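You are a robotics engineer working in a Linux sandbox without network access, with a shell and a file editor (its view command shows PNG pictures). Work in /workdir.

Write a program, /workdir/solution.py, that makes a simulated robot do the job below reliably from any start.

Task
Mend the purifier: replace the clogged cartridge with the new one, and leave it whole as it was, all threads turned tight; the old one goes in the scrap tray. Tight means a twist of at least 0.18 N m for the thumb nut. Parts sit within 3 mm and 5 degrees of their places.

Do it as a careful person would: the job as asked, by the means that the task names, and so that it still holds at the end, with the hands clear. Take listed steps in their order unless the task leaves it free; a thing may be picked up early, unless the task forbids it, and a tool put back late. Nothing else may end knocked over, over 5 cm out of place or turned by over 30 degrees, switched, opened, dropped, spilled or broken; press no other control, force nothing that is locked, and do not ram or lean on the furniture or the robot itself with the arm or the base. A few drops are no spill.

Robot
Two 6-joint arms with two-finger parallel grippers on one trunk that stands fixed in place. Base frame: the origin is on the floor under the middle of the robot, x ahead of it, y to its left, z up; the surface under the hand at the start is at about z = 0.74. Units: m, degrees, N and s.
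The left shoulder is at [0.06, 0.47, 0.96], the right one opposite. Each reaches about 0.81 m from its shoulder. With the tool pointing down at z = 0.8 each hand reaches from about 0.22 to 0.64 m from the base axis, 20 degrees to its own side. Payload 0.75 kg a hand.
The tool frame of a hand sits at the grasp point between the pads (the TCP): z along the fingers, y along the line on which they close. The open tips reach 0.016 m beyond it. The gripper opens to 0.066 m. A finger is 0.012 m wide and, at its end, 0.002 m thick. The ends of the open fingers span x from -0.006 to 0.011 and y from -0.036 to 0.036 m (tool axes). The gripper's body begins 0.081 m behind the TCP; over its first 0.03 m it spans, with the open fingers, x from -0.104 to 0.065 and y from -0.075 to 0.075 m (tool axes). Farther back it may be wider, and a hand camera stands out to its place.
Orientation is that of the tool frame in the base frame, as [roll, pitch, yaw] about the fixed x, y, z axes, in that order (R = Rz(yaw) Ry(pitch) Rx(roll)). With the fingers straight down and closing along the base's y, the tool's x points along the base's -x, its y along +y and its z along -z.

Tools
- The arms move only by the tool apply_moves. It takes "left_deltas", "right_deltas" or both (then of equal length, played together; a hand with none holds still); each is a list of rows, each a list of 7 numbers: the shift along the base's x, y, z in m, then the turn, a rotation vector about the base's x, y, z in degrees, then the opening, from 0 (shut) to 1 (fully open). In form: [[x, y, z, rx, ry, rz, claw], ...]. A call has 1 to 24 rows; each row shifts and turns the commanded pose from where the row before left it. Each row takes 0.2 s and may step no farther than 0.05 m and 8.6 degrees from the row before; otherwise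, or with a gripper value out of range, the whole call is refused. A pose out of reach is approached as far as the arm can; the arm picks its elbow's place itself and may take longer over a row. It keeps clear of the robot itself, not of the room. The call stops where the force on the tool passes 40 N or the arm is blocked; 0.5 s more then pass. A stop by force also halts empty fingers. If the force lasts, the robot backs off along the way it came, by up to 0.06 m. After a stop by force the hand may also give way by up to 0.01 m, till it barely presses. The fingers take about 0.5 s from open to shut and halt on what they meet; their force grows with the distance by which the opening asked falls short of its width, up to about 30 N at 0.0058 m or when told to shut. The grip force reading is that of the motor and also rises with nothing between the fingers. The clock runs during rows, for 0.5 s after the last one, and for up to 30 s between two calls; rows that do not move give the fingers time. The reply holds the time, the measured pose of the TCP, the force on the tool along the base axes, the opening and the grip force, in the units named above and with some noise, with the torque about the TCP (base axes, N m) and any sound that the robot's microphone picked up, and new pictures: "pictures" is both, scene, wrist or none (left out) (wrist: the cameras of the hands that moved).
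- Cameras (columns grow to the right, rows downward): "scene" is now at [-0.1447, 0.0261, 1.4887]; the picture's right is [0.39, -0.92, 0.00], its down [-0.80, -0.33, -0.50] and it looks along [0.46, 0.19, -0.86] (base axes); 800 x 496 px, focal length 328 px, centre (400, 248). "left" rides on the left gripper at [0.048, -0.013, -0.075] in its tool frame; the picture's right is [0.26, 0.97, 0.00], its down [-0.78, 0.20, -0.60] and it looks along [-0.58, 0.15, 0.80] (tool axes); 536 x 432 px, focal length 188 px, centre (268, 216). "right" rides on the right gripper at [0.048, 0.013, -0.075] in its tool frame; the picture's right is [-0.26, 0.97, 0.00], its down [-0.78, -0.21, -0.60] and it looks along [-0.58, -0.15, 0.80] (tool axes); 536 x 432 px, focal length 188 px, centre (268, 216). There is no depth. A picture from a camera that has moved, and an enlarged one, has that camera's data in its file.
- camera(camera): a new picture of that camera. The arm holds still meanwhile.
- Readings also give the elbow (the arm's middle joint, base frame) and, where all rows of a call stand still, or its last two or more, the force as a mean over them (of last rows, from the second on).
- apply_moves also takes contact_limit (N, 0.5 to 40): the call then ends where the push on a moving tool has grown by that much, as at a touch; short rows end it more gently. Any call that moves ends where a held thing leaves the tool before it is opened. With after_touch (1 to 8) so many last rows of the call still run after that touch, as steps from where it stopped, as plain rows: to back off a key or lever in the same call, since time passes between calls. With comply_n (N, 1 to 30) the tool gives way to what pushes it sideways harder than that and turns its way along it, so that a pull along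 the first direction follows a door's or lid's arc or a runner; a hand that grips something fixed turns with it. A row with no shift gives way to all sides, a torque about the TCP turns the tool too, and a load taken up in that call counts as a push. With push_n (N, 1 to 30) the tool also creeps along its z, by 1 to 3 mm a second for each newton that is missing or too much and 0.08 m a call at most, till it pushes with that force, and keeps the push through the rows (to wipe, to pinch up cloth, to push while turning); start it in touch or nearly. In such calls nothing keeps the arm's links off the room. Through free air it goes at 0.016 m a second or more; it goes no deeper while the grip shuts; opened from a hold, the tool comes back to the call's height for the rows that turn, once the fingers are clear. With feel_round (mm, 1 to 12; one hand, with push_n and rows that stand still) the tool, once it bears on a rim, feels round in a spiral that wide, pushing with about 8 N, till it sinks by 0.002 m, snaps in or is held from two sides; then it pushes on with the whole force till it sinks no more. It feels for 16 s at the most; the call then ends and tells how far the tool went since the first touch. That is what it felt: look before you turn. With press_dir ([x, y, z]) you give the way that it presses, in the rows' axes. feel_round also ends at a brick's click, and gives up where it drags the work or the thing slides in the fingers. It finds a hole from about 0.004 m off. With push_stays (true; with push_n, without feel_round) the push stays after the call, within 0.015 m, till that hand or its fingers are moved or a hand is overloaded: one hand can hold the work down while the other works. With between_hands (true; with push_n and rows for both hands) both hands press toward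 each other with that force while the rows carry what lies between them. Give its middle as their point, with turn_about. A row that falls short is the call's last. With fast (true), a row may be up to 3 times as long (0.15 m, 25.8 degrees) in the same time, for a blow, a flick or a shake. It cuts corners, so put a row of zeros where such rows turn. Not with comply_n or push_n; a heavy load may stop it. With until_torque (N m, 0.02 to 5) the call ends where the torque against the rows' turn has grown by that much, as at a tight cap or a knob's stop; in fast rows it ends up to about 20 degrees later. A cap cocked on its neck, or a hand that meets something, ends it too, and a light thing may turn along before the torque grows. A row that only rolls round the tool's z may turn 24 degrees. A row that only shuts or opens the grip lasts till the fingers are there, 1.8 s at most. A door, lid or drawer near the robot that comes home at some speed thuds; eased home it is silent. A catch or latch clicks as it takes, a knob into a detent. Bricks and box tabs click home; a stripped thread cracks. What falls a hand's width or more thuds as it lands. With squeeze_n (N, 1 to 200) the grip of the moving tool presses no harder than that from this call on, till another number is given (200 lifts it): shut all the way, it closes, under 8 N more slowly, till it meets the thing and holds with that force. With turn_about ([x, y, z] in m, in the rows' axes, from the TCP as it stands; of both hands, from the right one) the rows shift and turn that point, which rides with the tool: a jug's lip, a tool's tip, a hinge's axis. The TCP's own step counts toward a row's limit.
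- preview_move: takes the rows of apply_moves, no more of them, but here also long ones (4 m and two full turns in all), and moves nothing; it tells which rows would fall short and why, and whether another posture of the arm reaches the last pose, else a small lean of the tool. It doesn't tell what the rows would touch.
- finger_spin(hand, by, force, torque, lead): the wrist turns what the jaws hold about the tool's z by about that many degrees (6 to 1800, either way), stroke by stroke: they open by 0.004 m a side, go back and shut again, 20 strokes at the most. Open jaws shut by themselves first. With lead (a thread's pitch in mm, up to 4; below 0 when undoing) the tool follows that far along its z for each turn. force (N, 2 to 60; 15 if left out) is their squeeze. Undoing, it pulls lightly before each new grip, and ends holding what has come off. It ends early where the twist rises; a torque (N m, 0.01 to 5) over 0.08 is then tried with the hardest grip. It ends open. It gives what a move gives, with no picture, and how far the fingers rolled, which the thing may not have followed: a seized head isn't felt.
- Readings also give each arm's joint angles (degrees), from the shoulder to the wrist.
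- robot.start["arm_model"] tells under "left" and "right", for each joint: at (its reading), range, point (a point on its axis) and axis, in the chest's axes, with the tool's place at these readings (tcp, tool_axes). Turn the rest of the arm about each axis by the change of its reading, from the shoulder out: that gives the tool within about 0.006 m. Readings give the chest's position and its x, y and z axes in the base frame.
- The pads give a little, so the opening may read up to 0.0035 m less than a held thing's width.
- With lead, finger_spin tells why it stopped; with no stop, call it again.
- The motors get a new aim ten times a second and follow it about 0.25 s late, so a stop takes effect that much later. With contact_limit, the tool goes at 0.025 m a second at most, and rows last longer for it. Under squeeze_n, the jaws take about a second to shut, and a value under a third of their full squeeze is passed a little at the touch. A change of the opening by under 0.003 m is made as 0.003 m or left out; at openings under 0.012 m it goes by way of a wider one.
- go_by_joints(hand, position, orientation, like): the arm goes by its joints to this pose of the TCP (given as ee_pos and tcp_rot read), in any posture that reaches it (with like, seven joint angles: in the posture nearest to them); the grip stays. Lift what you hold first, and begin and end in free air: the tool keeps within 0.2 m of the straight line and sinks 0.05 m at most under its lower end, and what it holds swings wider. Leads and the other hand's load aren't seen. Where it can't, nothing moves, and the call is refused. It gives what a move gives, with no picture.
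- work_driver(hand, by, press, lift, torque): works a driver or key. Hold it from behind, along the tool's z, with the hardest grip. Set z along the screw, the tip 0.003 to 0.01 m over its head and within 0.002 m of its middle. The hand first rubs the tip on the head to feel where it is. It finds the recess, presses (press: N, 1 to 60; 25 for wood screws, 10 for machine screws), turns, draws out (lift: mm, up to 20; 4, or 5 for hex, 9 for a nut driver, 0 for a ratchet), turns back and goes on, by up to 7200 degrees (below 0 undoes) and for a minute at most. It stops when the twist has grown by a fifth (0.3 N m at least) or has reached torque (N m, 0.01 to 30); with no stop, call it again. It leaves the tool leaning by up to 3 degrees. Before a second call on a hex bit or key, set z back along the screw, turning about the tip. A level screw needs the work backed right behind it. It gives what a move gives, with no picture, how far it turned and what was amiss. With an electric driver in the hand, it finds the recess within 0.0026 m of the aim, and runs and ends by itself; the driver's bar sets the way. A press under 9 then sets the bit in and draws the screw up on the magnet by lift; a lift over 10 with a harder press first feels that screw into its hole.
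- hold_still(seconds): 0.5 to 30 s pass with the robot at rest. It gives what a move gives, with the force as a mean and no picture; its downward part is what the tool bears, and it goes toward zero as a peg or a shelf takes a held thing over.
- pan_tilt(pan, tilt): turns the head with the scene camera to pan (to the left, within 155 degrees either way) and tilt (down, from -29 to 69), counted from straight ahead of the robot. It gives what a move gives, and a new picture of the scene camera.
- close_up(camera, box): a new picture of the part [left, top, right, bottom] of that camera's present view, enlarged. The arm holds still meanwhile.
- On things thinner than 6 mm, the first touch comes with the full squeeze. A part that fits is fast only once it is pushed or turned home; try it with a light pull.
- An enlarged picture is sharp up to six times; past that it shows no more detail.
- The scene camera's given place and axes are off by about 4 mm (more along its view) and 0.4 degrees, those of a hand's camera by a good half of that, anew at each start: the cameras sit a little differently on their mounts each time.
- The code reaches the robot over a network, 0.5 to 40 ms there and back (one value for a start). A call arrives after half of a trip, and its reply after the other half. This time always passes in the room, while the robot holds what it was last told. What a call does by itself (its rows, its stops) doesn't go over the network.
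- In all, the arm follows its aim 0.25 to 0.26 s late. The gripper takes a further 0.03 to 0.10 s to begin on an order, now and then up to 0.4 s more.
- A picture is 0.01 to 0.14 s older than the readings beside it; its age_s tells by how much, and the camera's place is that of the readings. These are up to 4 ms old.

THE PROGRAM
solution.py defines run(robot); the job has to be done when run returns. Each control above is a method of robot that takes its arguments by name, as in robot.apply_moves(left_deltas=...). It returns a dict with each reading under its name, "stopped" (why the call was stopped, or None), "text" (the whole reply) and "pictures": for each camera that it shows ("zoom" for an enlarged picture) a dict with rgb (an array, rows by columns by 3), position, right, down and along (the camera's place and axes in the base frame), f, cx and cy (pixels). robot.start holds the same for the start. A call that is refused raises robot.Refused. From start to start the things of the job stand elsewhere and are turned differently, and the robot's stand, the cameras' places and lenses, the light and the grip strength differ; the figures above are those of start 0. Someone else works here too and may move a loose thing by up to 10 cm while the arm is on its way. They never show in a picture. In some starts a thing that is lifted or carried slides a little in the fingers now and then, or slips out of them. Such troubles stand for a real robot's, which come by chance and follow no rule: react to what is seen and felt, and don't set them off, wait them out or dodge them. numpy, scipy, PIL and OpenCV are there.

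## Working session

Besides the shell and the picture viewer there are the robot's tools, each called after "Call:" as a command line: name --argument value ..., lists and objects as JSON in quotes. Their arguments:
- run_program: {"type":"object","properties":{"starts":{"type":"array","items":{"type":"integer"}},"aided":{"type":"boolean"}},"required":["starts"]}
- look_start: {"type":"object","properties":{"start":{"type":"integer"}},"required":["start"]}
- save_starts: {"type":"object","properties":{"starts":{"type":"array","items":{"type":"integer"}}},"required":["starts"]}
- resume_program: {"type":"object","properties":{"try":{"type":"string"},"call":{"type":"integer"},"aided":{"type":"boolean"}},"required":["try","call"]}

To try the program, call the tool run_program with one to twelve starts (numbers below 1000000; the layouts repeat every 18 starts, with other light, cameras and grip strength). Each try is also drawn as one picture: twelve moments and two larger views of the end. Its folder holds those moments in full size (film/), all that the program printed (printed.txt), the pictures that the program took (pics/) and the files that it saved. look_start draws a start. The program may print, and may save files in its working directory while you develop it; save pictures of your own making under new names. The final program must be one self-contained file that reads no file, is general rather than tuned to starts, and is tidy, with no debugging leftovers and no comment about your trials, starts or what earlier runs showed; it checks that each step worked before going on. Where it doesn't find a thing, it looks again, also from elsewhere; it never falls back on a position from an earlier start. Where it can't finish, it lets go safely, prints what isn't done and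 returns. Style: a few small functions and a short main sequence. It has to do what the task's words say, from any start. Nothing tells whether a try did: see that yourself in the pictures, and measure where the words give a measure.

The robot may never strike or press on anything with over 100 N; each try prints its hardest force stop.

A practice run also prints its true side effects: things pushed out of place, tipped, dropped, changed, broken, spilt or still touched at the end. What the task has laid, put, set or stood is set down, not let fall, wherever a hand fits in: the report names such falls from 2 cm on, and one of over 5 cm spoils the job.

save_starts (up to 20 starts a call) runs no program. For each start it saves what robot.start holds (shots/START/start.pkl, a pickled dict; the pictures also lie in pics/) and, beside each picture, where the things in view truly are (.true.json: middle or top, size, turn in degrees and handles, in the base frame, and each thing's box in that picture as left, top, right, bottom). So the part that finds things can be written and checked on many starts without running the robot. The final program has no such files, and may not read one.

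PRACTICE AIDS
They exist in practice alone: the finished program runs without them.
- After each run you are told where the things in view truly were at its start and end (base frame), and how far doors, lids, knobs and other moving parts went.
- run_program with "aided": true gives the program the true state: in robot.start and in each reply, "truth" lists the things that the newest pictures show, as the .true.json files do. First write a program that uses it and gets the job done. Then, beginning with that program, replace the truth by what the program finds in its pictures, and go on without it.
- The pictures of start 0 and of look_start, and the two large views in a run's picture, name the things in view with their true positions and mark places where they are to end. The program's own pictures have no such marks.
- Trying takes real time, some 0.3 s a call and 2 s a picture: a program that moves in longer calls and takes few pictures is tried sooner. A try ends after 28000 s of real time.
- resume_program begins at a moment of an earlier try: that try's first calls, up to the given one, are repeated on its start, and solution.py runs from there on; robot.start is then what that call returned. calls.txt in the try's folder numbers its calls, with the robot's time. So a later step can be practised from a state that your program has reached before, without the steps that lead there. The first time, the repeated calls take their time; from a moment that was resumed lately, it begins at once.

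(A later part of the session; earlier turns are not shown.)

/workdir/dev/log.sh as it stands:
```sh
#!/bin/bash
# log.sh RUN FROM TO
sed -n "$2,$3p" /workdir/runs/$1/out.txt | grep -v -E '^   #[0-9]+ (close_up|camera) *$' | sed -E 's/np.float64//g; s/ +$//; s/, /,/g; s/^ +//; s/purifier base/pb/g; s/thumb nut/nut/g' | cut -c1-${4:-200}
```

Call:
run_program --starts '[148,162,173,160,163,152,158,150,159,154,156,157]' --aided true

```text
start 148: the program ran to its end; ended at 1142 s after 862 calls; force stops 0; side effects: none; picture: runs/021_start148/film.png
truly, at the start (base frame, m): purifier base middle [0.479, 0.078, 0.811], turned -138.0 degrees; centring ring middle [0.485, 0.083, 0.766], turned -138.0 degrees; centring ring middle [0.485, 0.083, 0.834], turned -138.0 degrees; carbon block middle [0.485, 0.083, 0.849], turned -138.0 degrees; clear housing middle [0.485, 0.083, 0.812], turned -138.0 degrees; housing lid middle [0.485, 0.083, 0.864], turned -138.0 degrees; new cartridge middle [0.512, 0.219, 0.759], turned 82.0 degrees; thumb nut middle [0.485, 0.083, 0.879], turned -138.0 degrees; clogged cartridge middle [0.485, 0.083, 0.8], turned -138.0 degrees; filter scrap top [0.375, -0.314, 0.744], turned -70.0 degrees; parts board middle [0.408, 0.25, 0.752], turned -90.0 degrees; scrap tray middle [0.375, -0.314, 0.755], turned -70.0 degrees; leaflet middle [0.625, -0.253, 0.873], turned -82.0 degrees
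truly, at the end (base frame, m): purifier base middle [0.479, 0.078, 0.811], turned -137.0 degrees; centring ring middle [0.486, 0.084, 0.766], turned -137.0 degrees; centring ring middle [0.486, 0.084, 0.834], turned -150.0 degrees; carbon block middle [0.486, 0.083, 0.849], turned -124.0 degrees; clear housing middle [0.486, 0.083, 0.812], turned -138.0 degrees; housing lid middle [0.485, 0.083, 0.864], turned -139.0 degrees; new cartridge middle [0.486, 0.084, 0.8], turned -101.0 degrees; thumb nut middle [0.485, 0.083, 0.879], turned -118.0 degrees; clogged cartridge middle [0.379, -0.323, 0.774], turned -173.0 degrees; filter scrap top [0.375, -0.314, 0.744], turned -70.0 degrees; scrap tray middle [0.375, -0.314, 0.755], turned -70.0 degrees; parts board middle [0.408, 0.25, 0.752], turned -90.0 degrees; leaflet middle [0.625, -0.253, 0.873], turned -82.0 degrees
Mishap: the centring ring slipped out of the fingers

start 162: the program ran to its end; ended at 1001 s after 865 calls; force stops 3, the hardest at 48 N; side effects: none; picture: runs/021_start162/film.png
truly, at the start (base frame, m): purifier base middle [0.506, 0.182, 0.811], turned -75.0 degrees; centring ring middle [0.504, 0.189, 0.766], turned -75.0 degrees; centring ring middle [0.504, 0.189, 0.834], turned -75.0 degrees; carbon block middle [0.504, 0.189, 0.849], turned -75.0 degrees; clear housing middle [0.504, 0.189, 0.812], turned -75.0 degrees; housing lid middle [0.504, 0.189, 0.864], turned -75.0 degrees; new cartridge middle [0.442, 0.328, 0.78], turned 44.0 degrees; thumb nut middle [0.504, 0.189, 0.879], turned -75.0 degrees; clogged cartridge middle [0.504, 0.189, 0.8], turned -75.0 degrees; filter scrap top [0.411, -0.176, 0.744], turned -96.0 degrees; scrap tray middle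 [0.411, -0.176, 0.755], turned -96.0 degrees; parts board middle [0.41, 0.337, 0.752], turned -91.0 degrees; leaflet middle [0.608, -0.157, 0.873], turned -90.0 degrees
truly, at the end (base frame, m): purifier base middle [0.506, 0.181, 0.811], turned -74.0 degrees; centring ring middle [0.504, 0.188, 0.766], turned -74.0 degrees; centring ring middle [0.505, 0.188, 0.834], turned -63.0 degrees; carbon block middle [0.504, 0.189, 0.849], turned -73.0 degrees; clear housing middle [0.506, 0.188, 0.812], turned -75.0 degrees; housing lid middle [0.505, 0.188, 0.864], turned -76.0 degrees; new cartridge middle [0.505, 0.188, 0.8], turned 48.0 degrees; thumb nut middle [0.308, 0.417, 0.747], turned -32.0 degrees; clogged cartridge middle [0.413, -0.179, 0.774], turned -174.0 degrees; filter scrap top [0.411, -0.176, 0.744], turned -96.0 degrees; parts board middle [0.41, 0.337, 0.752], turned -91.0 degrees; scrap tray middle [0.411, -0.176, 0.755], turned -96.0 degrees
Mishap: the thumb nut slipped out of the fingers
Mishap: the thumb nut does not take the thread as it is held
Mishap: the fingers bear on something before they have the thumb nut
Mishap: the fingers bear on something before they have the thumb nut
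Mishap: the fingers bear on something before they have the thumb nut
Not done: start the thumb nut on its thread; turn the thumb nut tight

start 173: the program ran to its end; ended at 1022 s after 840 calls; force stops 0; side effects: none; picture: runs/021_start173/film.png
truly, at the start (base frame, m): purifier base middle [0.354, 0.022, 0.811], turned -75.0 degrees; centring ring middle [0.352, 0.029, 0.766], turned -75.0 degrees; centring ring middle [0.352, 0.029, 0.834], turned -75.0 degrees; carbon block middle [0.352, 0.029, 0.849], turned -75.0 degrees; clear housing middle [0.352, 0.029, 0.812], turned -75.0 degrees; housing lid middle [0.352, 0.029, 0.864], turned -75.0 degrees; new cartridge middle [0.4, 0.278, 0.78], turned -64.0 degrees; thumb nut middle [0.352, 0.029, 0.879], turned -75.0 degrees; clogged cartridge middle [0.352, 0.029, 0.8], turned -75.0 degrees; filter scrap top [0.341, -0.286, 0.744], turned -102.0 degrees; parts board middle [0.372, 0.251, 0.752], turned -98.0 degrees; leaflet middle [0.552, -0.209, 0.873], turned -91.0 degrees; scrap tray middle [0.341, -0.286, 0.755], turned -102.0 degrees
truly, at the end (base frame, m): purifier base middle [0.354, 0.021, 0.811], turned -76.0 degrees; centring ring middle [0.352, 0.028, 0.766], turned -76.0 degrees; centring ring middle [0.352, 0.028, 0.834], turned -87.0 degrees; carbon block middle [0.351, 0.028, 0.849], turned -77.0 degrees; clear housing middle [0.351, 0.029, 0.812], turned -77.0 degrees; housing lid middle [0.352, 0.029, 0.864], turned -77.0 degrees; new cartridge middle [0.352, 0.028, 0.8], turned -47.0 degrees; thumb nut middle [0.352, 0.029, 0.879], turned -72.0 degrees; clogged cartridge middle [0.337, -0.292, 0.774], turned -174.0 degrees; filter scrap top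 [0.341, -0.286, 0.744], turned -102.0 degrees; scrap tray middle [0.341, -0.286, 0.755], turned -102.0 degrees; parts board middle [0.372, 0.251, 0.752], turned -98.0 degrees; leaflet middle [0.552, -0.209, 0.873], turned -91.0 degrees
Mishap: the thumb nut does not take the thread as it is held

start 160: the program ran to its end; ended at 984 s after 744 calls; force stops 0; side effects: none; picture: runs/021_start160/film.png
truly, at the start (base frame, m): purifier base middle [0.355, 0.131, 0.811], turned -43.0 degrees; centring ring middle [0.349, 0.136, 0.766], turned -43.0 degrees; centring ring middle [0.349, 0.136, 0.834], turned -43.0 degrees; carbon block middle [0.349, 0.136, 0.849], turned -43.0 degrees; clear housing middle [0.349, 0.136, 0.812], turned -43.0 degrees; housing lid middle [0.349, 0.136, 0.864], turned -43.0 degrees; new cartridge middle [0.393, 0.423, 0.76], turned 4.0 degrees; thumb nut middle [0.349, 0.136, 0.879], turned -43.0 degrees; clogged cartridge middle [0.349, 0.136, 0.8], turned -43.0 degrees; filter scrap top [0.347, -0.173, 0.744], turned -62.0 degrees; scrap tray middle [0.347, -0.173, 0.755], turned -62.0 degrees; leaflet middle [0.622, -0.151, 0.873], turned -89.0 degrees; parts board middle [0.417, 0.318, 0.752], turned -90.0 degrees
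truly, at the end (base frame, m): purifier base middle [0.355, 0.131, 0.811], turned -43.0 degrees; centring ring middle [0.349, 0.136, 0.766], turned -43.0 degrees; centring ring middle [0.349, 0.137, 0.834], turned -41.0 degrees; carbon block middle [0.349, 0.136, 0.849], turned -37.0 degrees; clear housing middle [0.348, 0.136, 0.812], turned -43.0 degrees; housing lid middle [0.349, 0.136, 0.864], turned -44.0 degrees; new cartridge middle [0.349, 0.136, 0.8], turned -43.0 degrees; thumb nut middle [0.349, 0.137, 0.879], turned -38.0 degrees; clogged cartridge middle [0.344, -0.174, 0.774], turned -154.0 degrees; filter scrap top [0.347, -0.172, 0.744], turned -62.0 degrees; parts board middle [0.417, 0.318, 0.752], turned -90.0 degrees; scrap tray middle [0.347, -0.172, 0.755], turned -62.0 degrees

start 163: the program ran to its end; ended at 998 s after 777 calls; force stops 0; side effects: none; picture: runs/021_start163/film.png
truly, at the start (base frame, m): purifier base middle [0.352, 0.033, 0.811], turned -126.0 degrees; centring ring middle [0.356, 0.039, 0.766], turned -126.0 degrees; centring ring middle [0.356, 0.039, 0.834], turned -126.0 degrees; carbon block middle [0.356, 0.039, 0.849], turned -126.0 degrees; clear housing middle [0.356, 0.039, 0.812], turned -126.0 degrees; housing lid middle [0.356, 0.039, 0.864], turned -126.0 degrees; new cartridge middle [0.416, 0.297, 0.759], turned 4.0 degrees; thumb nut middle [0.356, 0.039, 0.879], turned -126.0 degrees; clogged cartridge middle [0.356, 0.039, 0.8], turned -126.0 degrees; filter scrap top [0.379, -0.326, 0.744], turned -71.0 degrees; parts board middle [0.407, 0.195, 0.752], turned -91.0 degrees; scrap tray middle [0.379, -0.326, 0.755], turned -71.0 degrees; leaflet middle [0.623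, -0.235, 0.873], turned -94.0 degrees
truly, at the end (base frame, m): purifier base middle [0.352, 0.032, 0.811], turned -126.0 degrees; centring ring middle [0.357, 0.038, 0.766], turned -126.0 degrees; centring ring middle [0.357, 0.038, 0.834], turned -128.0 degrees; carbon block middle [0.357, 0.038, 0.849], turned -128.0 degrees; clear housing middle [0.358, 0.038, 0.812], turned -126.0 degrees; housing lid middle [0.357, 0.038, 0.864], turned -127.0 degrees; new cartridge middle [0.357, 0.038, 0.8], turned 19.0 degrees; thumb nut middle [0.356, 0.038, 0.879], turned 92.0 degrees; clogged cartridge middle [0.38, -0.333, 0.774], turned -175.0 degrees; filter scrap top [0.379, -0.326, 0.744], turned -71.0 degrees; scrap tray middle [0.379, -0.326, 0.755], turned -71.0 degrees; parts board middle [0.407, 0.195, 0.752], turned -91.0 degrees; leaflet middle [0.623, -0.235, 0.873], turned -94.0 degrees
Mishap: the new cartridge is not where it was

start 152: the program ran to its end; ended at 513 s after 588 calls; force stops 0; side effects: none; picture: runs/021_start152/film.png
truly, at the start (base frame, m): purifier base middle [0.424, 0.094, 0.811], turned -24.0 degrees; centring ring middle [0.417, 0.097, 0.766], turned -24.0 degrees; centring ring middle [0.417, 0.097, 0.834], turned -24.0 degrees; carbon block middle [0.417, 0.097, 0.849], turned -24.0 degrees; clear housing middle [0.417, 0.097, 0.812], turned -24.0 degrees; housing lid middle [0.417, 0.097, 0.864], turned -24.0 degrees; new cartridge middle [0.403, 0.359, 0.759], turned 173.0 degrees; thumb nut middle [0.417, 0.097, 0.879], turned -24.0 degrees; clogged cartridge middle [0.417, 0.097, 0.8], turned -24.0 degrees; filter scrap top [0.339, -0.302, 0.744], turned -83.0 degrees; parts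 board middle [0.373, 0.253, 0.752], turned -90.0 degrees; leaflet middle [0.545, -0.222, 0.873], turned -88.0 degrees; scrap tray middle [0.339, -0.302, 0.755], turned -83.0 degrees
truly, at the end (base frame, m): 
Mishap: the thumb nut slipped out of the fingers
Mishap: the thumb nut is nowhere to be seen
Mishap: the thumb nut is nowhere to be seen
Mishap: the thumb nut is nowhere to be seen
Mishap: the thumb nut is nowhere to be seen
Not done: take the thumb nut off; take the housing with its lid off; take the carbon block off; take the centring ring o

start 158: the program ran to its end; ended at 875 s after 691 calls; force stops 0; side effects: none; picture: runs/021_start158/film.png
truly, at the start (base frame, m): purifier base middle [0.354, 0.072, 0.811], turned -55.0 degrees; centring ring middle [0.35, 0.078, 0.766], turned -55.0 degrees; centring ring middle [0.35, 0.078, 0.834], turned -55.0 degrees; carbon block middle [0.35, 0.078, 0.849], turned -55.0 degrees; clear housing middle [0.35, 0.078, 0.812], turned -55.0 degrees; housing lid middle [0.35, 0.078, 0.864], turned -55.0 degrees; new cartridge middle [0.502, 0.281, 0.78], turned -128.0 degrees; thumb nut middle [0.35, 0.078, 0.879], turned -55.0 degrees; clogged cartridge middle [0.35, 0.078, 0.8], turned -55.0 degrees; filter scrap top [0.499, -0.309, 0.744], turned -105.0 degrees; parts board middle [0.484, 0.256, 0.752], turned -109.0 degrees; scrap tray middle [0.499, -0.309, 0.755], turned -105.0 degrees; leaflet middle [0.728, -0.16, 0.873], turned -89.0 degrees
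truly, at the end (base frame, m): purifier base middle [0.353, 0.072, 0.811], turned -55.0 degrees; centring ring middle [0.349, 0.079, 0.766], turned -55.0 degrees; centring ring middle [0.349, 0.079, 0.834], turned -56.0 degrees; carbon block middle [0.348, 0.079, 0.849], turned -57.0 degrees; clear housing middle [0.349, 0.078, 0.812], turned -52.0 degrees; housing lid middle [0.349, 0.079, 0.864], turned -53.0 degrees; new cartridge middle [0.348, 0.079, 0.8], turned -99.0 degrees; thumb nut middle [0.349, 0.079, 0.879], turned -38.0 degrees; clogged cartridge middle [0.5, -0.314, 0.774], turned 171.0 degrees; filter scrap top [0.499, -0.309, 0.744], turned -105.0 degrees; parts board middle [0.484, 0.256, 0.752], turned -109.0 degrees; scrap tray middle [0.499, -0.309, 0.755], turned -105.0 degrees

start 150: the program ran to its end; ended at 1077 s after 835 calls; force stops 0; side effects: none; picture: runs/021_start150/film.png
truly, at the start (base frame, m): purifier base middle [0.413, -0.058, 0.811], turned -92.0 degrees; centring ring middle [0.413, -0.051, 0.766], turned -92.0 degrees; centring ring middle [0.413, -0.051, 0.834], turned -92.0 degrees; carbon block middle [0.413, -0.051, 0.849], turned -92.0 degrees; clear housing middle [0.413, -0.051, 0.812], turned -92.0 degrees; housing lid middle [0.413, -0.051, 0.864], turned -92.0 degrees; new cartridge middle [0.498, 0.174, 0.759], turned -50.0 degrees; thumb nut middle [0.413, -0.051, 0.879], turned -92.0 degrees; clogged cartridge middle [0.413, -0.051, 0.8], turned -92.0 degrees; filter scrap top [0.375, -0.411, 0.744], turned -85.0 degrees; leaflet middle [0.61, -0.274, 0.873], turned -93.0 degrees; parts board middle [0.419, 0.102, 0.752], turned -56.0 degrees; scrap tray middle [0.375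, -0.411, 0.755], turned -85.0 degrees
truly, at the end (base frame, m): purifier base middle [0.412, -0.057, 0.811], turned -93.0 degrees; centring ring middle [0.413, -0.049, 0.766], turned -88.0 degrees; centring ring middle [0.412, -0.049, 0.834], turned -89.0 degrees; carbon block middle [0.413, -0.048, 0.849], turned -94.0 degrees; clear housing middle [0.413, -0.048, 0.812], turned -94.0 degrees; housing lid middle [0.413, -0.048, 0.864], turned -94.0 degrees; new cartridge middle [0.413, -0.049, 0.8], turned 62.0 degrees; thumb nut middle [0.413, -0.049, 0.879], turned -87.0 degrees; clogged cartridge middle [0.374, -0.394, 0.774], turned -62.0 degrees; filter scrap top [0.375, -0.411, 0.744], turned -85.0 degrees; scrap tray middle [0.375, -0.411, 0.755], turned -85.0 degrees; leaflet middle [0.61, -0.274, 0.873], turned -93.0 degrees; parts board middle [0.419, 0.102, 0.752], turned -56.0 degrees
Mishap: the fingers missed the centring ring
Mishap: the fingers missed the centring ring
Mishap: the fingers missed the centring ring

start 159: the program ran to its end; ended at 985 s after 762 calls; force stops 0; side effects: none; picture: runs/021_start159/film.png
truly, at the start (base frame, m): purifier base middle [0.383, 0.022, 0.811], turned -97.0 degrees; centring ring middle [0.384, 0.029, 0.766], turned -97.0 degrees; centring ring middle [0.384, 0.029, 0.834], turned -97.0 degrees; carbon block middle [0.384, 0.029, 0.849], turned -97.0 degrees; clear housing middle [0.384, 0.029, 0.812], turned -97.0 degrees; housing lid middle [0.384, 0.029, 0.864], turned -97.0 degrees; new cartridge middle [0.442, 0.33, 0.759], turned -166.0 degrees; thumb nut middle [0.384, 0.029, 0.879], turned -97.0 degrees; clogged cartridge middle [0.384, 0.029, 0.8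], turned -97.0 degrees; filter scrap top [0.438, -0.282, 0.744], turned -98.0 degrees; parts board middle [0.5, 0.217, 0.752], turned -98.0 degrees; scrap tray middle [0.438, -0.282, 0.755], turned -98.0 degrees; leaflet middle [0.703, -0.132, 0.873], turned -85.0 degrees
truly, at the end (base frame, m): purifier base middle [0.384, 0.022, 0.811], turned -97.0 degrees; centring ring middle [0.384, 0.03, 0.766], turned -97.0 degrees; centring ring middle [0.385, 0.03, 0.834], turned -98.0 degrees; carbon block middle [0.385, 0.03, 0.849], turned -98.0 degrees; clear housing middle [0.384, 0.029, 0.812], turned -97.0 degrees; housing lid middle [0.385, 0.03, 0.864], turned -98.0 degrees; new cartridge middle [0.385, 0.03, 0.8], turned 96.0 degrees; thumb nut middle [0.385, 0.03, 0.879], turned -99.0 degrees; clogged cartridge middle [0.44, -0.28, 0.774], turned 176.0 degrees; filter scrap top [0.438, -0.282, 0.744], turned -98.0 degrees; scrap tray middle [0.438, -0.282, 0.755], turned -98.0 degrees; parts board middle [0.5, 0.217, 0.752], turned -98.0 degrees

start 154: the program ran to its end; ended at 882 s after 693 calls; force stops 0; side effects: none; picture: runs/021_start154/film.png
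truly, at the start (base frame, m): purifier base middle [0.474, 0.122, 0.811], turned -113.0 degrees; centring ring middle [0.477, 0.129, 0.766], turned -113.0 degrees; centring ring middle [0.477, 0.129, 0.834], turned -113.0 degrees; carbon block middle [0.477, 0.129, 0.849], turned -113.0 degrees; clear housing middle [0.477, 0.129, 0.812], turned -113.0 degrees; housing lid middle [0.477, 0.129, 0.864], turned -113.0 degrees; new cartridge middle [0.386, 0.313, 0.78], turned -8.0 degrees; thumb nut middle [0.477, 0.129, 0.879], turned -113.0 degrees; clogged cartridge middle [0.477, 0.129, 0.8], turned -113.0 degrees; filter scrap top [0.328, -0.25, 0.744], turned -75.0 degrees; parts board middle [0.364, 0.284, 0.752], turned -89.0 degrees; leaflet middle [0.561, -0.196, 0.873], turned -93.0 degrees; scrap tray middle [0.328, -0.25, 0.755], turned -75.0 degrees
truly, at the end (base frame, m): purifier base middle [0.473, 0.122, 0.811], turned -113.0 degrees; centring ring middle [0.476, 0.129, 0.766], turned -114.0 degrees; centring ring middle [0.476, 0.13, 0.834], turned -99.0 degrees; carbon block middle [0.476, 0.13, 0.849], turned -116.0 degrees; clear housing middle [0.477, 0.13, 0.812], turned -113.0 degrees; housing lid middle [0.476, 0.129, 0.864], turned -114.0 degrees; new cartridge middle [0.476, 0.13, 0.8], turned -22.0 degrees; thumb nut middle [0.476, 0.129, 0.879], turned -153.0 degrees; clogged cartridge middle [0.333, -0.255, 0.774], turned -157.0 degrees; filter scrap top [0.328, -0.25, 0.744], turned -75.0 degrees; scrap tray middle [0.328, -0.25, 0.755], turned -75.0 degrees; parts board middle [0.364, 0.284, 0.752], turned -89.0 degrees; leaflet middle [0.561, -0.196, 0.873], turned -93.0 degrees

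start 156: the program ran to its end; ended at 867 s after 690 calls; force stops 0; side effects: none; picture: runs/021_start156/film.png
truly, at the start (base frame, m): purifier base middle [0.363, 0.015, 0.811], turned -75.0 degrees; centring ring middle [0.361, 0.022, 0.834], turned -75.0 degrees; carbon block middle [0.361, 0.022, 0.849], turned -75.0 degrees; clear housing middle [0.361, 0.022, 0.812], turned -75.0 degrees; housing lid middle [0.361, 0.022, 0.864], turned -75.0 degrees; new cartridge middle [0.394, 0.259, 0.78], turned -158.0 degrees; thumb nut middle [0.361, 0.022, 0.879], turned -75.0 degrees; clogged cartridge middle [0.361, 0.022, 0.8], turned -75.0 degrees; filter scrap top [0.344, -0.234, 0.744], turned -124.0 degrees; scrap tray middle [0.344, -0.234, 0.755], turned -124.0 degrees; leaflet middle [0.619, -0.182, 0.873], turned -81.0 degrees; parts board middle [0.412, 0.3, 0.752], turned -95.0 degrees
truly, at the end (base frame, m): purifier base middle [0.36, 0.015, 0.811], turned -77.0 degrees; centring ring middle [0.359, 0.023, 0.766], turned -77.0 degrees; centring ring middle [0.359, 0.023, 0.834], turned -76.0 degrees; carbon block middle [0.359, 0.023, 0.849], turned -76.0 degrees; clear housing middle [0.359, 0.023, 0.812], turned -93.0 degrees; housing lid middle [0.358, 0.023, 0.864], turned -93.0 degrees; new cartridge middle [0.359, 0.023, 0.8], turned -137.0 degrees; thumb nut middle [0.358, 0.023, 0.879], turned -101.0 degrees; clogged cartridge middle [0.341, -0.236, 0.774], turned -164.0 degrees; filter scrap top [0.344, -0.234, 0.744], turned -124.0 degrees; scrap tray middle [0.344, -0.234, 0.755], turned -124.0 degrees; parts board middle [0.412, 0.3, 0.752], turned -95.0 degrees; leaflet middle [0.619, -0.182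, 0.873], turned -81.0 degrees

start 157: the program ran to its end; ended at 883 s after 687 calls; force stops 0; side effects: none; picture: runs/021_start157/film.png
truly, at the start (base frame, m): purifier base middle [0.316, 0.005, 0.811], turned -58.0 degrees; centring ring middle [0.312, 0.011, 0.766], turned -58.0 degrees; centring ring middle [0.312, 0.011, 0.834], turned -58.0 degrees; carbon block middle [0.312, 0.011, 0.849], turned -58.0 degrees; clear housing middle [0.312, 0.011, 0.812], turned -58.0 degrees; housing lid middle [0.312, 0.011, 0.864], turned -58.0 degrees; new cartridge middle [0.393, 0.24, 0.78], turned 104.0 degrees; thumb nut middle [0.312, 0.011, 0.879], turned -58.0 degrees; clogged cartridge middle [0.312, 0.011, 0.8], turned -58.0 degrees; filter scrap top [0.408, -0.315, 0.744], turned -84.0 degrees; parts board middle [0.421, 0.227, 0.752], turned -97.0 degrees; scrap tray middle [0.408, -0.315, 0.755], turned -84.0 degrees; leaflet middle [0.587, -0.181, 0.873], turned -91.0 degrees
truly, at the end (base frame, m): purifier base middle [0.314, 0.005, 0.811], turned -60.0 degrees; centring ring middle [0.31, 0.012, 0.766], turned -61.0 degrees; centring ring middle [0.31, 0.011, 0.834], turned -60.0 degrees; carbon block middle [0.311, 0.011, 0.849], turned -60.0 degrees; clear housing middle [0.311, 0.011, 0.812], turned -60.0 degrees; housing lid middle [0.31, 0.012, 0.864], turned -60.0 degrees; new cartridge middle [0.311, 0.01, 0.8], turned 149.0 degrees; thumb nut middle [0.31, 0.011, 0.879], turned -45.0 degrees; clogged cartridge middle [0.408, -0.313, 0.774], turned -171.0 degrees; filter scrap top [0.409, -0.315, 0.744], turned -84.0 degrees; scrap tray middle [0.409, -0.315, 0.755], turned -84.0 degrees; parts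 board middle [0.421, 0.227, 0.752], turned -97.0 degrees; leaflet middle [0.587, -0.181, 0.873], turned -91.0 degrees
```

View /workdir/runs/021_start152/film.png

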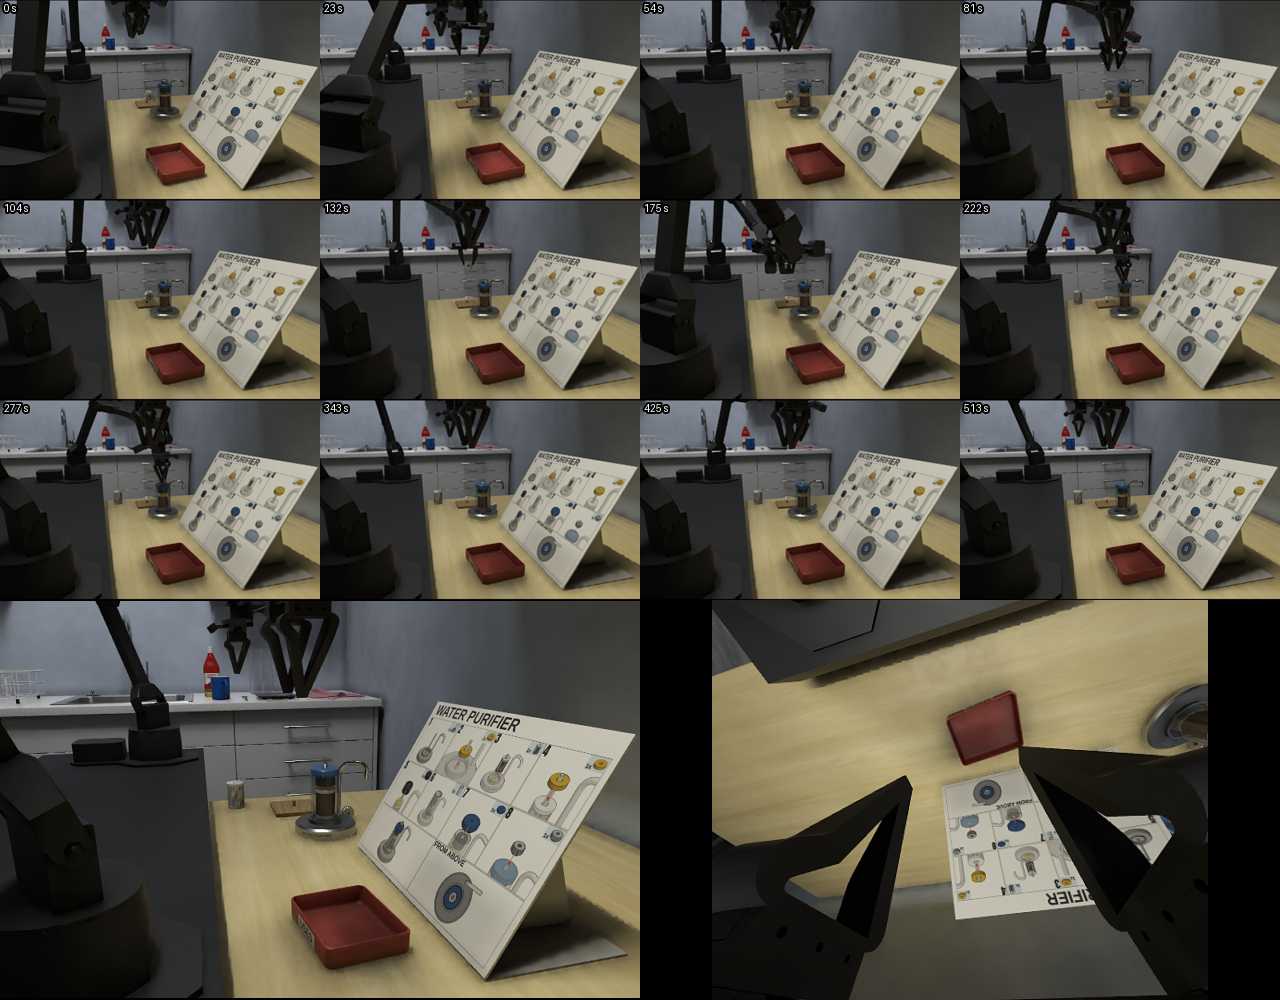

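```bash
cd /workdir; grep -n -E '^(>|!!|<)' runs/021_start152/out.txt | grep -v -E 'fit_whole|grip_nut' | cut -c1-150 | tail -40; ls runs/021_start152 runs/021_start152/film
```

```text
214:> free_spot  left new cartridge 
215:< free_spot (array([0.26, 0.31, 0.74]), np.float64(0.0))
216:> set_down  left 
221:> see_held left
224:< see_held ([4.3, 1.1, 56.7], [29.0, -15.6, -999.5])
226:> lower left   
231:< lower (1.4, [260.0, 310.0, 0.0], [4.3, 1.1, 56.7])
237:> free_spot  left carbon block  
238:< free_spot (array([0.27, 0.22, 0.74]), np.float64(0.0))
239:> free_spot  left housing with its lid  
240:< free_spot (array([0.3 , 0.09, 0.74]), np.float64(0.0))
241:> free_spot  left thumb nut  
242:< free_spot (array([0.49, 0.32, 0.74]), np.float64(0.0))
243:> unscrew 
245:> hover_over_nut 
344:> comes_away left
347:< comes_away False
363:> comes_away left
369:< comes_away True
370:> set_down  left 
374:!! Mishap: the thumb nut slipped out of the fingers
375:> back_off  left
379:> back_off  right
380:> find  thumb nut
515:!! Mishap: the thumb nut is nowhere to be seen
516:> back_off  left
517:> back_off  right
518:> find  thumb nut
655:!! Mishap: the thumb nut is nowhere to be seen
656:> back_off  left
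657:> back_off  right
658:> find  thumb nut
795:!! Mishap: the thumb nut is nowhere to be seen
796:> back_off  left
797:> back_off  right
798:> find  thumb nut
935:!! Mishap: the thumb nut is nowhere to be seen
936:!! Not done: take the thumb nut off; take the housing with its lid off; take the carbon block off; take the centring ring off; put the clogged car
937:> back_off  left
938:> back_off  right
runs/021_start152:
calls.txt
film
film.png
out.txt
pics
printed.txt
solution.py
views.pkl

runs/021_start152/film:
00_0s.png
01_23s.png
02_54s.png
03_81s.png
04_104s.png
05_132s.png
06_175s.png
07_222s.png
08_277s.png
09_343s.png
10_425s.png
11_513s.png
```

```bash
cd /workdir; dev/log.sh 021_start152 325 400 230; cat runs/021_start152/calls.txt | sed -n 270,285p | cut -c1-200
```

```text
#199 t=281.5 l p=[421.6,95.6,160.9] F=[-0.9,1.1,14.3] Mz=0.0 j4=66.2 j7=-158.3 w=0.027
< grip_nut ([0.6,0.0,1.0],4.0,[('pb',[0.424,0.094,0.811],-24.0,0),('nut',[0.417,0.097,0.879],-24.0,0)])
#200 t=284.8 l p=[423.7,97.2,161.7] F=[-4.4,4.1,11.9] Mz=-0.02 j4=65.8 j7=157.1 w=0.027
#201 t=285.8 l p=[423.6,97.1,161.7] F=[-3.2,3.2,4.4] Mz=-0.01 j4=65.8 j7=157.4 w=0.027
#202 t=286.7 l p=[423.5,97.1,161.5] F=[-1.6,1.9,0.2] Mz=-0.01 j4=65.8 j7=157.4 w=0.0429 {'squeeze_n': 200}
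> grip_nut
#203 t=290.0 l p=[423.3,97.9,159.9] F=[-1.1,0.7,0.5] Mz=0.04 j4=65.9 j7=-157.9 w=0.0429
fit@204 q=0.79 moved=[0.6,0.4,0.1] at=[423.0,95.3,1.4] axis=[-5.4,-3.5,1000.0]
fit@205 q=0.60 moved=[-0.0,0.1,-0.1] at=[422.3,94.9,138.5] axis=[-0.4,0.3,1000.0]
#206 t=291.1 l p=[423.1,97.2,159.6] F=[0.4,-0.3,0.5] Mz=0.02 j4=65.9 j7=-158.7 w=0.0429
#207 t=292.0 l p=[420.5,97.1,160.0] F=[-3.1,3.5,-0.3] Mz=-0.01 j4=65.8 j7=-158.8 w=0.0429
#208 t=292.9 l p=[420.3,95.4,160.7] F=[-3.0,1.9,0.2] Mz=-0.04 j4=65.7 j7=-158.7 w=0.0429
#209 t=293.9 l p=[420.8,94.9,160.7] F=[-0.9,1.1,0.6] Mz=0.0 j4=65.7 j7=-158.7 w=0.0429
#210 t=295.4 l p=[421.5,95.6,160.8] F=[-4.7,3.8,0.0] Mz=0.02 j4=65.6 j7=-158.7 w=0.0263 {'squeeze_n': 200}
#211 t=296.3 l p=[421.7,95.7,160.7] F=[-4.7,6.6,7.9] Mz=-0.03 j4=66.2 j7=-158.7 w=0.0263
< grip_nut ([0.7,0.2,-0.3],5.1,[('pb',[0.424,0.094,0.811],-24.0,0),('nut',[0.417,0.097,0.879],-24.0,0)])
#212 t=299.7 l p=[423.9,97.6,161.0] F=[-5.4,6.5,12.9] Mz=-0.04 j4=66.1 j7=156.5 w=0.0263
> comes_away left
#213 t=300.6 l p=[422.7,96.9,160.9] F=[-1.9,2.3,-13.9] Mz=-0.05 j4=66.0 j7=156.7 w=0.0263
#214 t=301.5 l p=[422.6,97.0,160.9] F=[3.9,-4.7,-1.7] Mz=0.02 j4=66.3 j7=156.7 w=0.0263
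< comes_away False
#215 t=302.4 l p=[422.6,97.1,160.8] F=[4.6,-4.6,0.0] Mz=0.03 j4=66.3 j7=156.7 w=0.0263
#216 t=303.3 l p=[423.0,96.6,160.6] F=[5.3,-4.8,-1.1] Mz=0.0 j4=66.4 j7=156.7 w=0.0433 {'squeeze_n': 200}
> grip_nut
#217 t=306.6 l p=[422.4,97.1,162.5] F=[1.7,-0.1,-1.2] Mz=-0.01 j4=66.2 j7=-157.7 w=0.0433
fit@218 q=0.78 moved=[-0.5,0.0,-0.2] at=[421.8,94.8,1.2] axis=[-6.5,-6.6,1000.0]
fit@219 q=0.61 moved=[-0.2,0.5,-0.6] at=[420.7,94.5,138.8] axis=[-0.3,0.3,1000.0]
#220 t=307.8 l p=[420.7,91.1,162.7] F=[1.0,-1.6,-0.3] Mz=0.0 j4=66.2 j7=-158.0 w=0.0433
#221 t=308.7 l p=[419.8,92.3,162.8] F=[1.8,-2.8,-0.5] Mz=0.02 j4=66.2 j7=-158.0 w=0.0433
#222 t=309.6 l p=[418.8,95.0,162.8] F=[1.5,-1.6,-0.7] Mz=0.0 j4=66.2 j7=-158.1 w=0.0433
#223 t=310.5 l p=[419.3,96.0,163.0] F=[0.9,-2.2,-0.8] Mz=-0.03 j4=66.2 j7=-158.1 w=0.027 {'squeeze_n': 200}
#224 t=311.4 l p=[419.5,96.0,163.1] F=[-1.8,2.8,12.7] Mz=0.05 j4=66.3 j7=-158.1 w=0.027
< grip_nut ([0.0,1.2,1.5],5.9,[('pb',[0.424,0.094,0.811],-24.0,0),('nut',[0.417,0.097,0.879],-24.0,0)])
#225 t=314.8 l p=[422.8,98.0,163.1] F=[-4.5,4.0,10.7] Mz=-0.05 j4=66.4 j7=157.2 w=0.027
> comes_away left
#226 t=315.7 l p=[422.7,97.8,165.0] F=[-0.5,-1.0,-2.6] Mz=0.0 j4=65.9 j7=157.2 w=0.027
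#227 t=316.6 l p=[423.6,97.9,165.4] F=[4.0,-4.6,-0.9] Mz=0.02 j4=65.9 j7=157.2 w=0.027
#228 t=317.5 l p=[423.6,97.7,167.0] F=[0.5,-0.1,-2.6] Mz=-0.01 j4=65.6 j7=157.2 w=0.027
#229 t=318.4 l p=[422.3,98.9,167.4] F=[1.3,-1.8,-2.7] Mz=0.02 j4=65.6 j7=157.2 w=0.027
#230 t=319.3 l p=[422.9,98.1,168.8] F=[1.9,-3.1,-2.1] Mz=-0.03 j4=65.3 j7=157.0 w=0.027
< comes_away True
> set_down  left
#231 t=320.7 l p=[423.3,98.1,187.1] F=[1.2,-0.8,-2.1] Mz=-0.04 j4=62.7 j7=157.1 w=0.027
#232 t=321.4 l p=[423.7,97.9,187.5] F=[1.2,-1.3,-0.1] Mz=0.01 j4=62.7 j7=157.1 w=0.027 {'position': [0.4150765979449776,0.10430356013096317,0.9346077341201426],'like': [46.9,36.0,0.0,62.7,-2.5,85.3,157.1],'orientation': [-178.6097
#233 t=323.6 l p=[440.5,154.5,186.4] F=[-0.5,-0.2,-0.8] Mz=0.03 j4=72.8 j7=117.7 w=0.0  stopped in row 6 (left hand): the held thing left the tool; the commanded pose is now the measured one  [('heard','thud')]
!! Mishap: the nut slipped out of the fingers
> back_off  left
#234 t=324.6 l p=[440.5,154.5,186.4] F=[-1.6,-0.3,-0.5] Mz=-0.02 j4=72.8 j7=117.7 w=0.0
#235 t=325.5 l p=[440.4,154.6,186.6] F=[-1.8,2.4,-1.4] Mz=-0.01 j4=72.8 j7=117.7 w=0.0429 {'squeeze_n': 200}
#236 t=327.6 l p=[439.8,155.0,233.6] F=[0.3,-0.8,-2.3] Mz=-0.01 j4=65.9 j7=117.6 w=0.0429
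> back_off  right
> find  nut
#237 t=328.3 l p=[440.1,154.6,233.9] F=[1.1,-0.7,0.4] Mz=0.01 j4=65.9 j7=117.6 w=0.0429 {'position': [0.430927604495113,0.16113719411549124,0.9808483260496045],'like': [40.9,28.9,0.0,65.9,-2.6,89.6,117.6],'orientation': [178.63458
#238 t=333.3 l p=[424.6,166.7,312.0] F=[1.6,-1.8,-0.3] Mz=0.0 j4=58.3 j7=-0.7 w=0.0429
fit@240 q=0.43 moved=[1.5,1.1,-8.2] at=[491.5,161.1,-2.2] axis=[0.2,0.0,1000.0]
fit@241 q=0.22 moved=[3.8,22.7,-1.6] at=[198.8,-172.3,4.4] axis=[0.0,0.0,1000.0]
fit@242 q=0.24 moved=[-0.1,1.9,2.8] at=[189.9,-28.1,8.8] axis=[-0.1,-0.1,1000.0]
fit@243 q=0.20 moved=[-7.5,15.8,-0.5] at=[627.5,-4.2,5.5] axis=[-0.0,0.0,1000.0]
#244 t=334.3 l p=[425.4,166.0,312.3] F=[3.9,-3.0,2.1] Mz=0.0 j4=58.3 j7=-0.7 w=0.0429 {'position': [0.41453538619155383,0.17329459213547582,1.0585306068554636],'like': [41.0,24.3,0.0,58.3,-2.7,101.1,-0.7],'orientation': [177.39177
#245 t=336.9 l p=[310.1,99.3,320.4] F=[2.8,-4.1,1.1] Mz=-0.03 j4=66.2 j7=55.4 w=0.0429
fit@247 q=0.23 moved=[1.9,7.1,-3.0] at=[191.9,47.1,3.0] axis=[0.1,0.1,1000.0]
fit@248 q=0.31 moved=[-1.4,4.1,-4.9] at=[478.6,-345.9,1.1] axis=[0.1,-0.0,1000.0]
fit@249 q=0.38 moved=[-3.2,6.7,2.5] at=[481.8,-373.3,8.5] axis=[0.2,0.1,1000.0]
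270 345.8 s close_up
271 345.9 s close_up
272 346.7 s go_by_joints
273 349.2 s apply_moves
274 349.2 s camera
275 349.2 s close_up
276 349.3 s close_up
277 349.4 s close_up
278 349.4 s close_up
279 350.3 s go_by_joints
280 352.2 s apply_moves
281 352.9 s go_by_joints
282 356.0 s apply_moves
283 356.0 s camera
284 356.1 s close_up
285 356.1 s close_up
```

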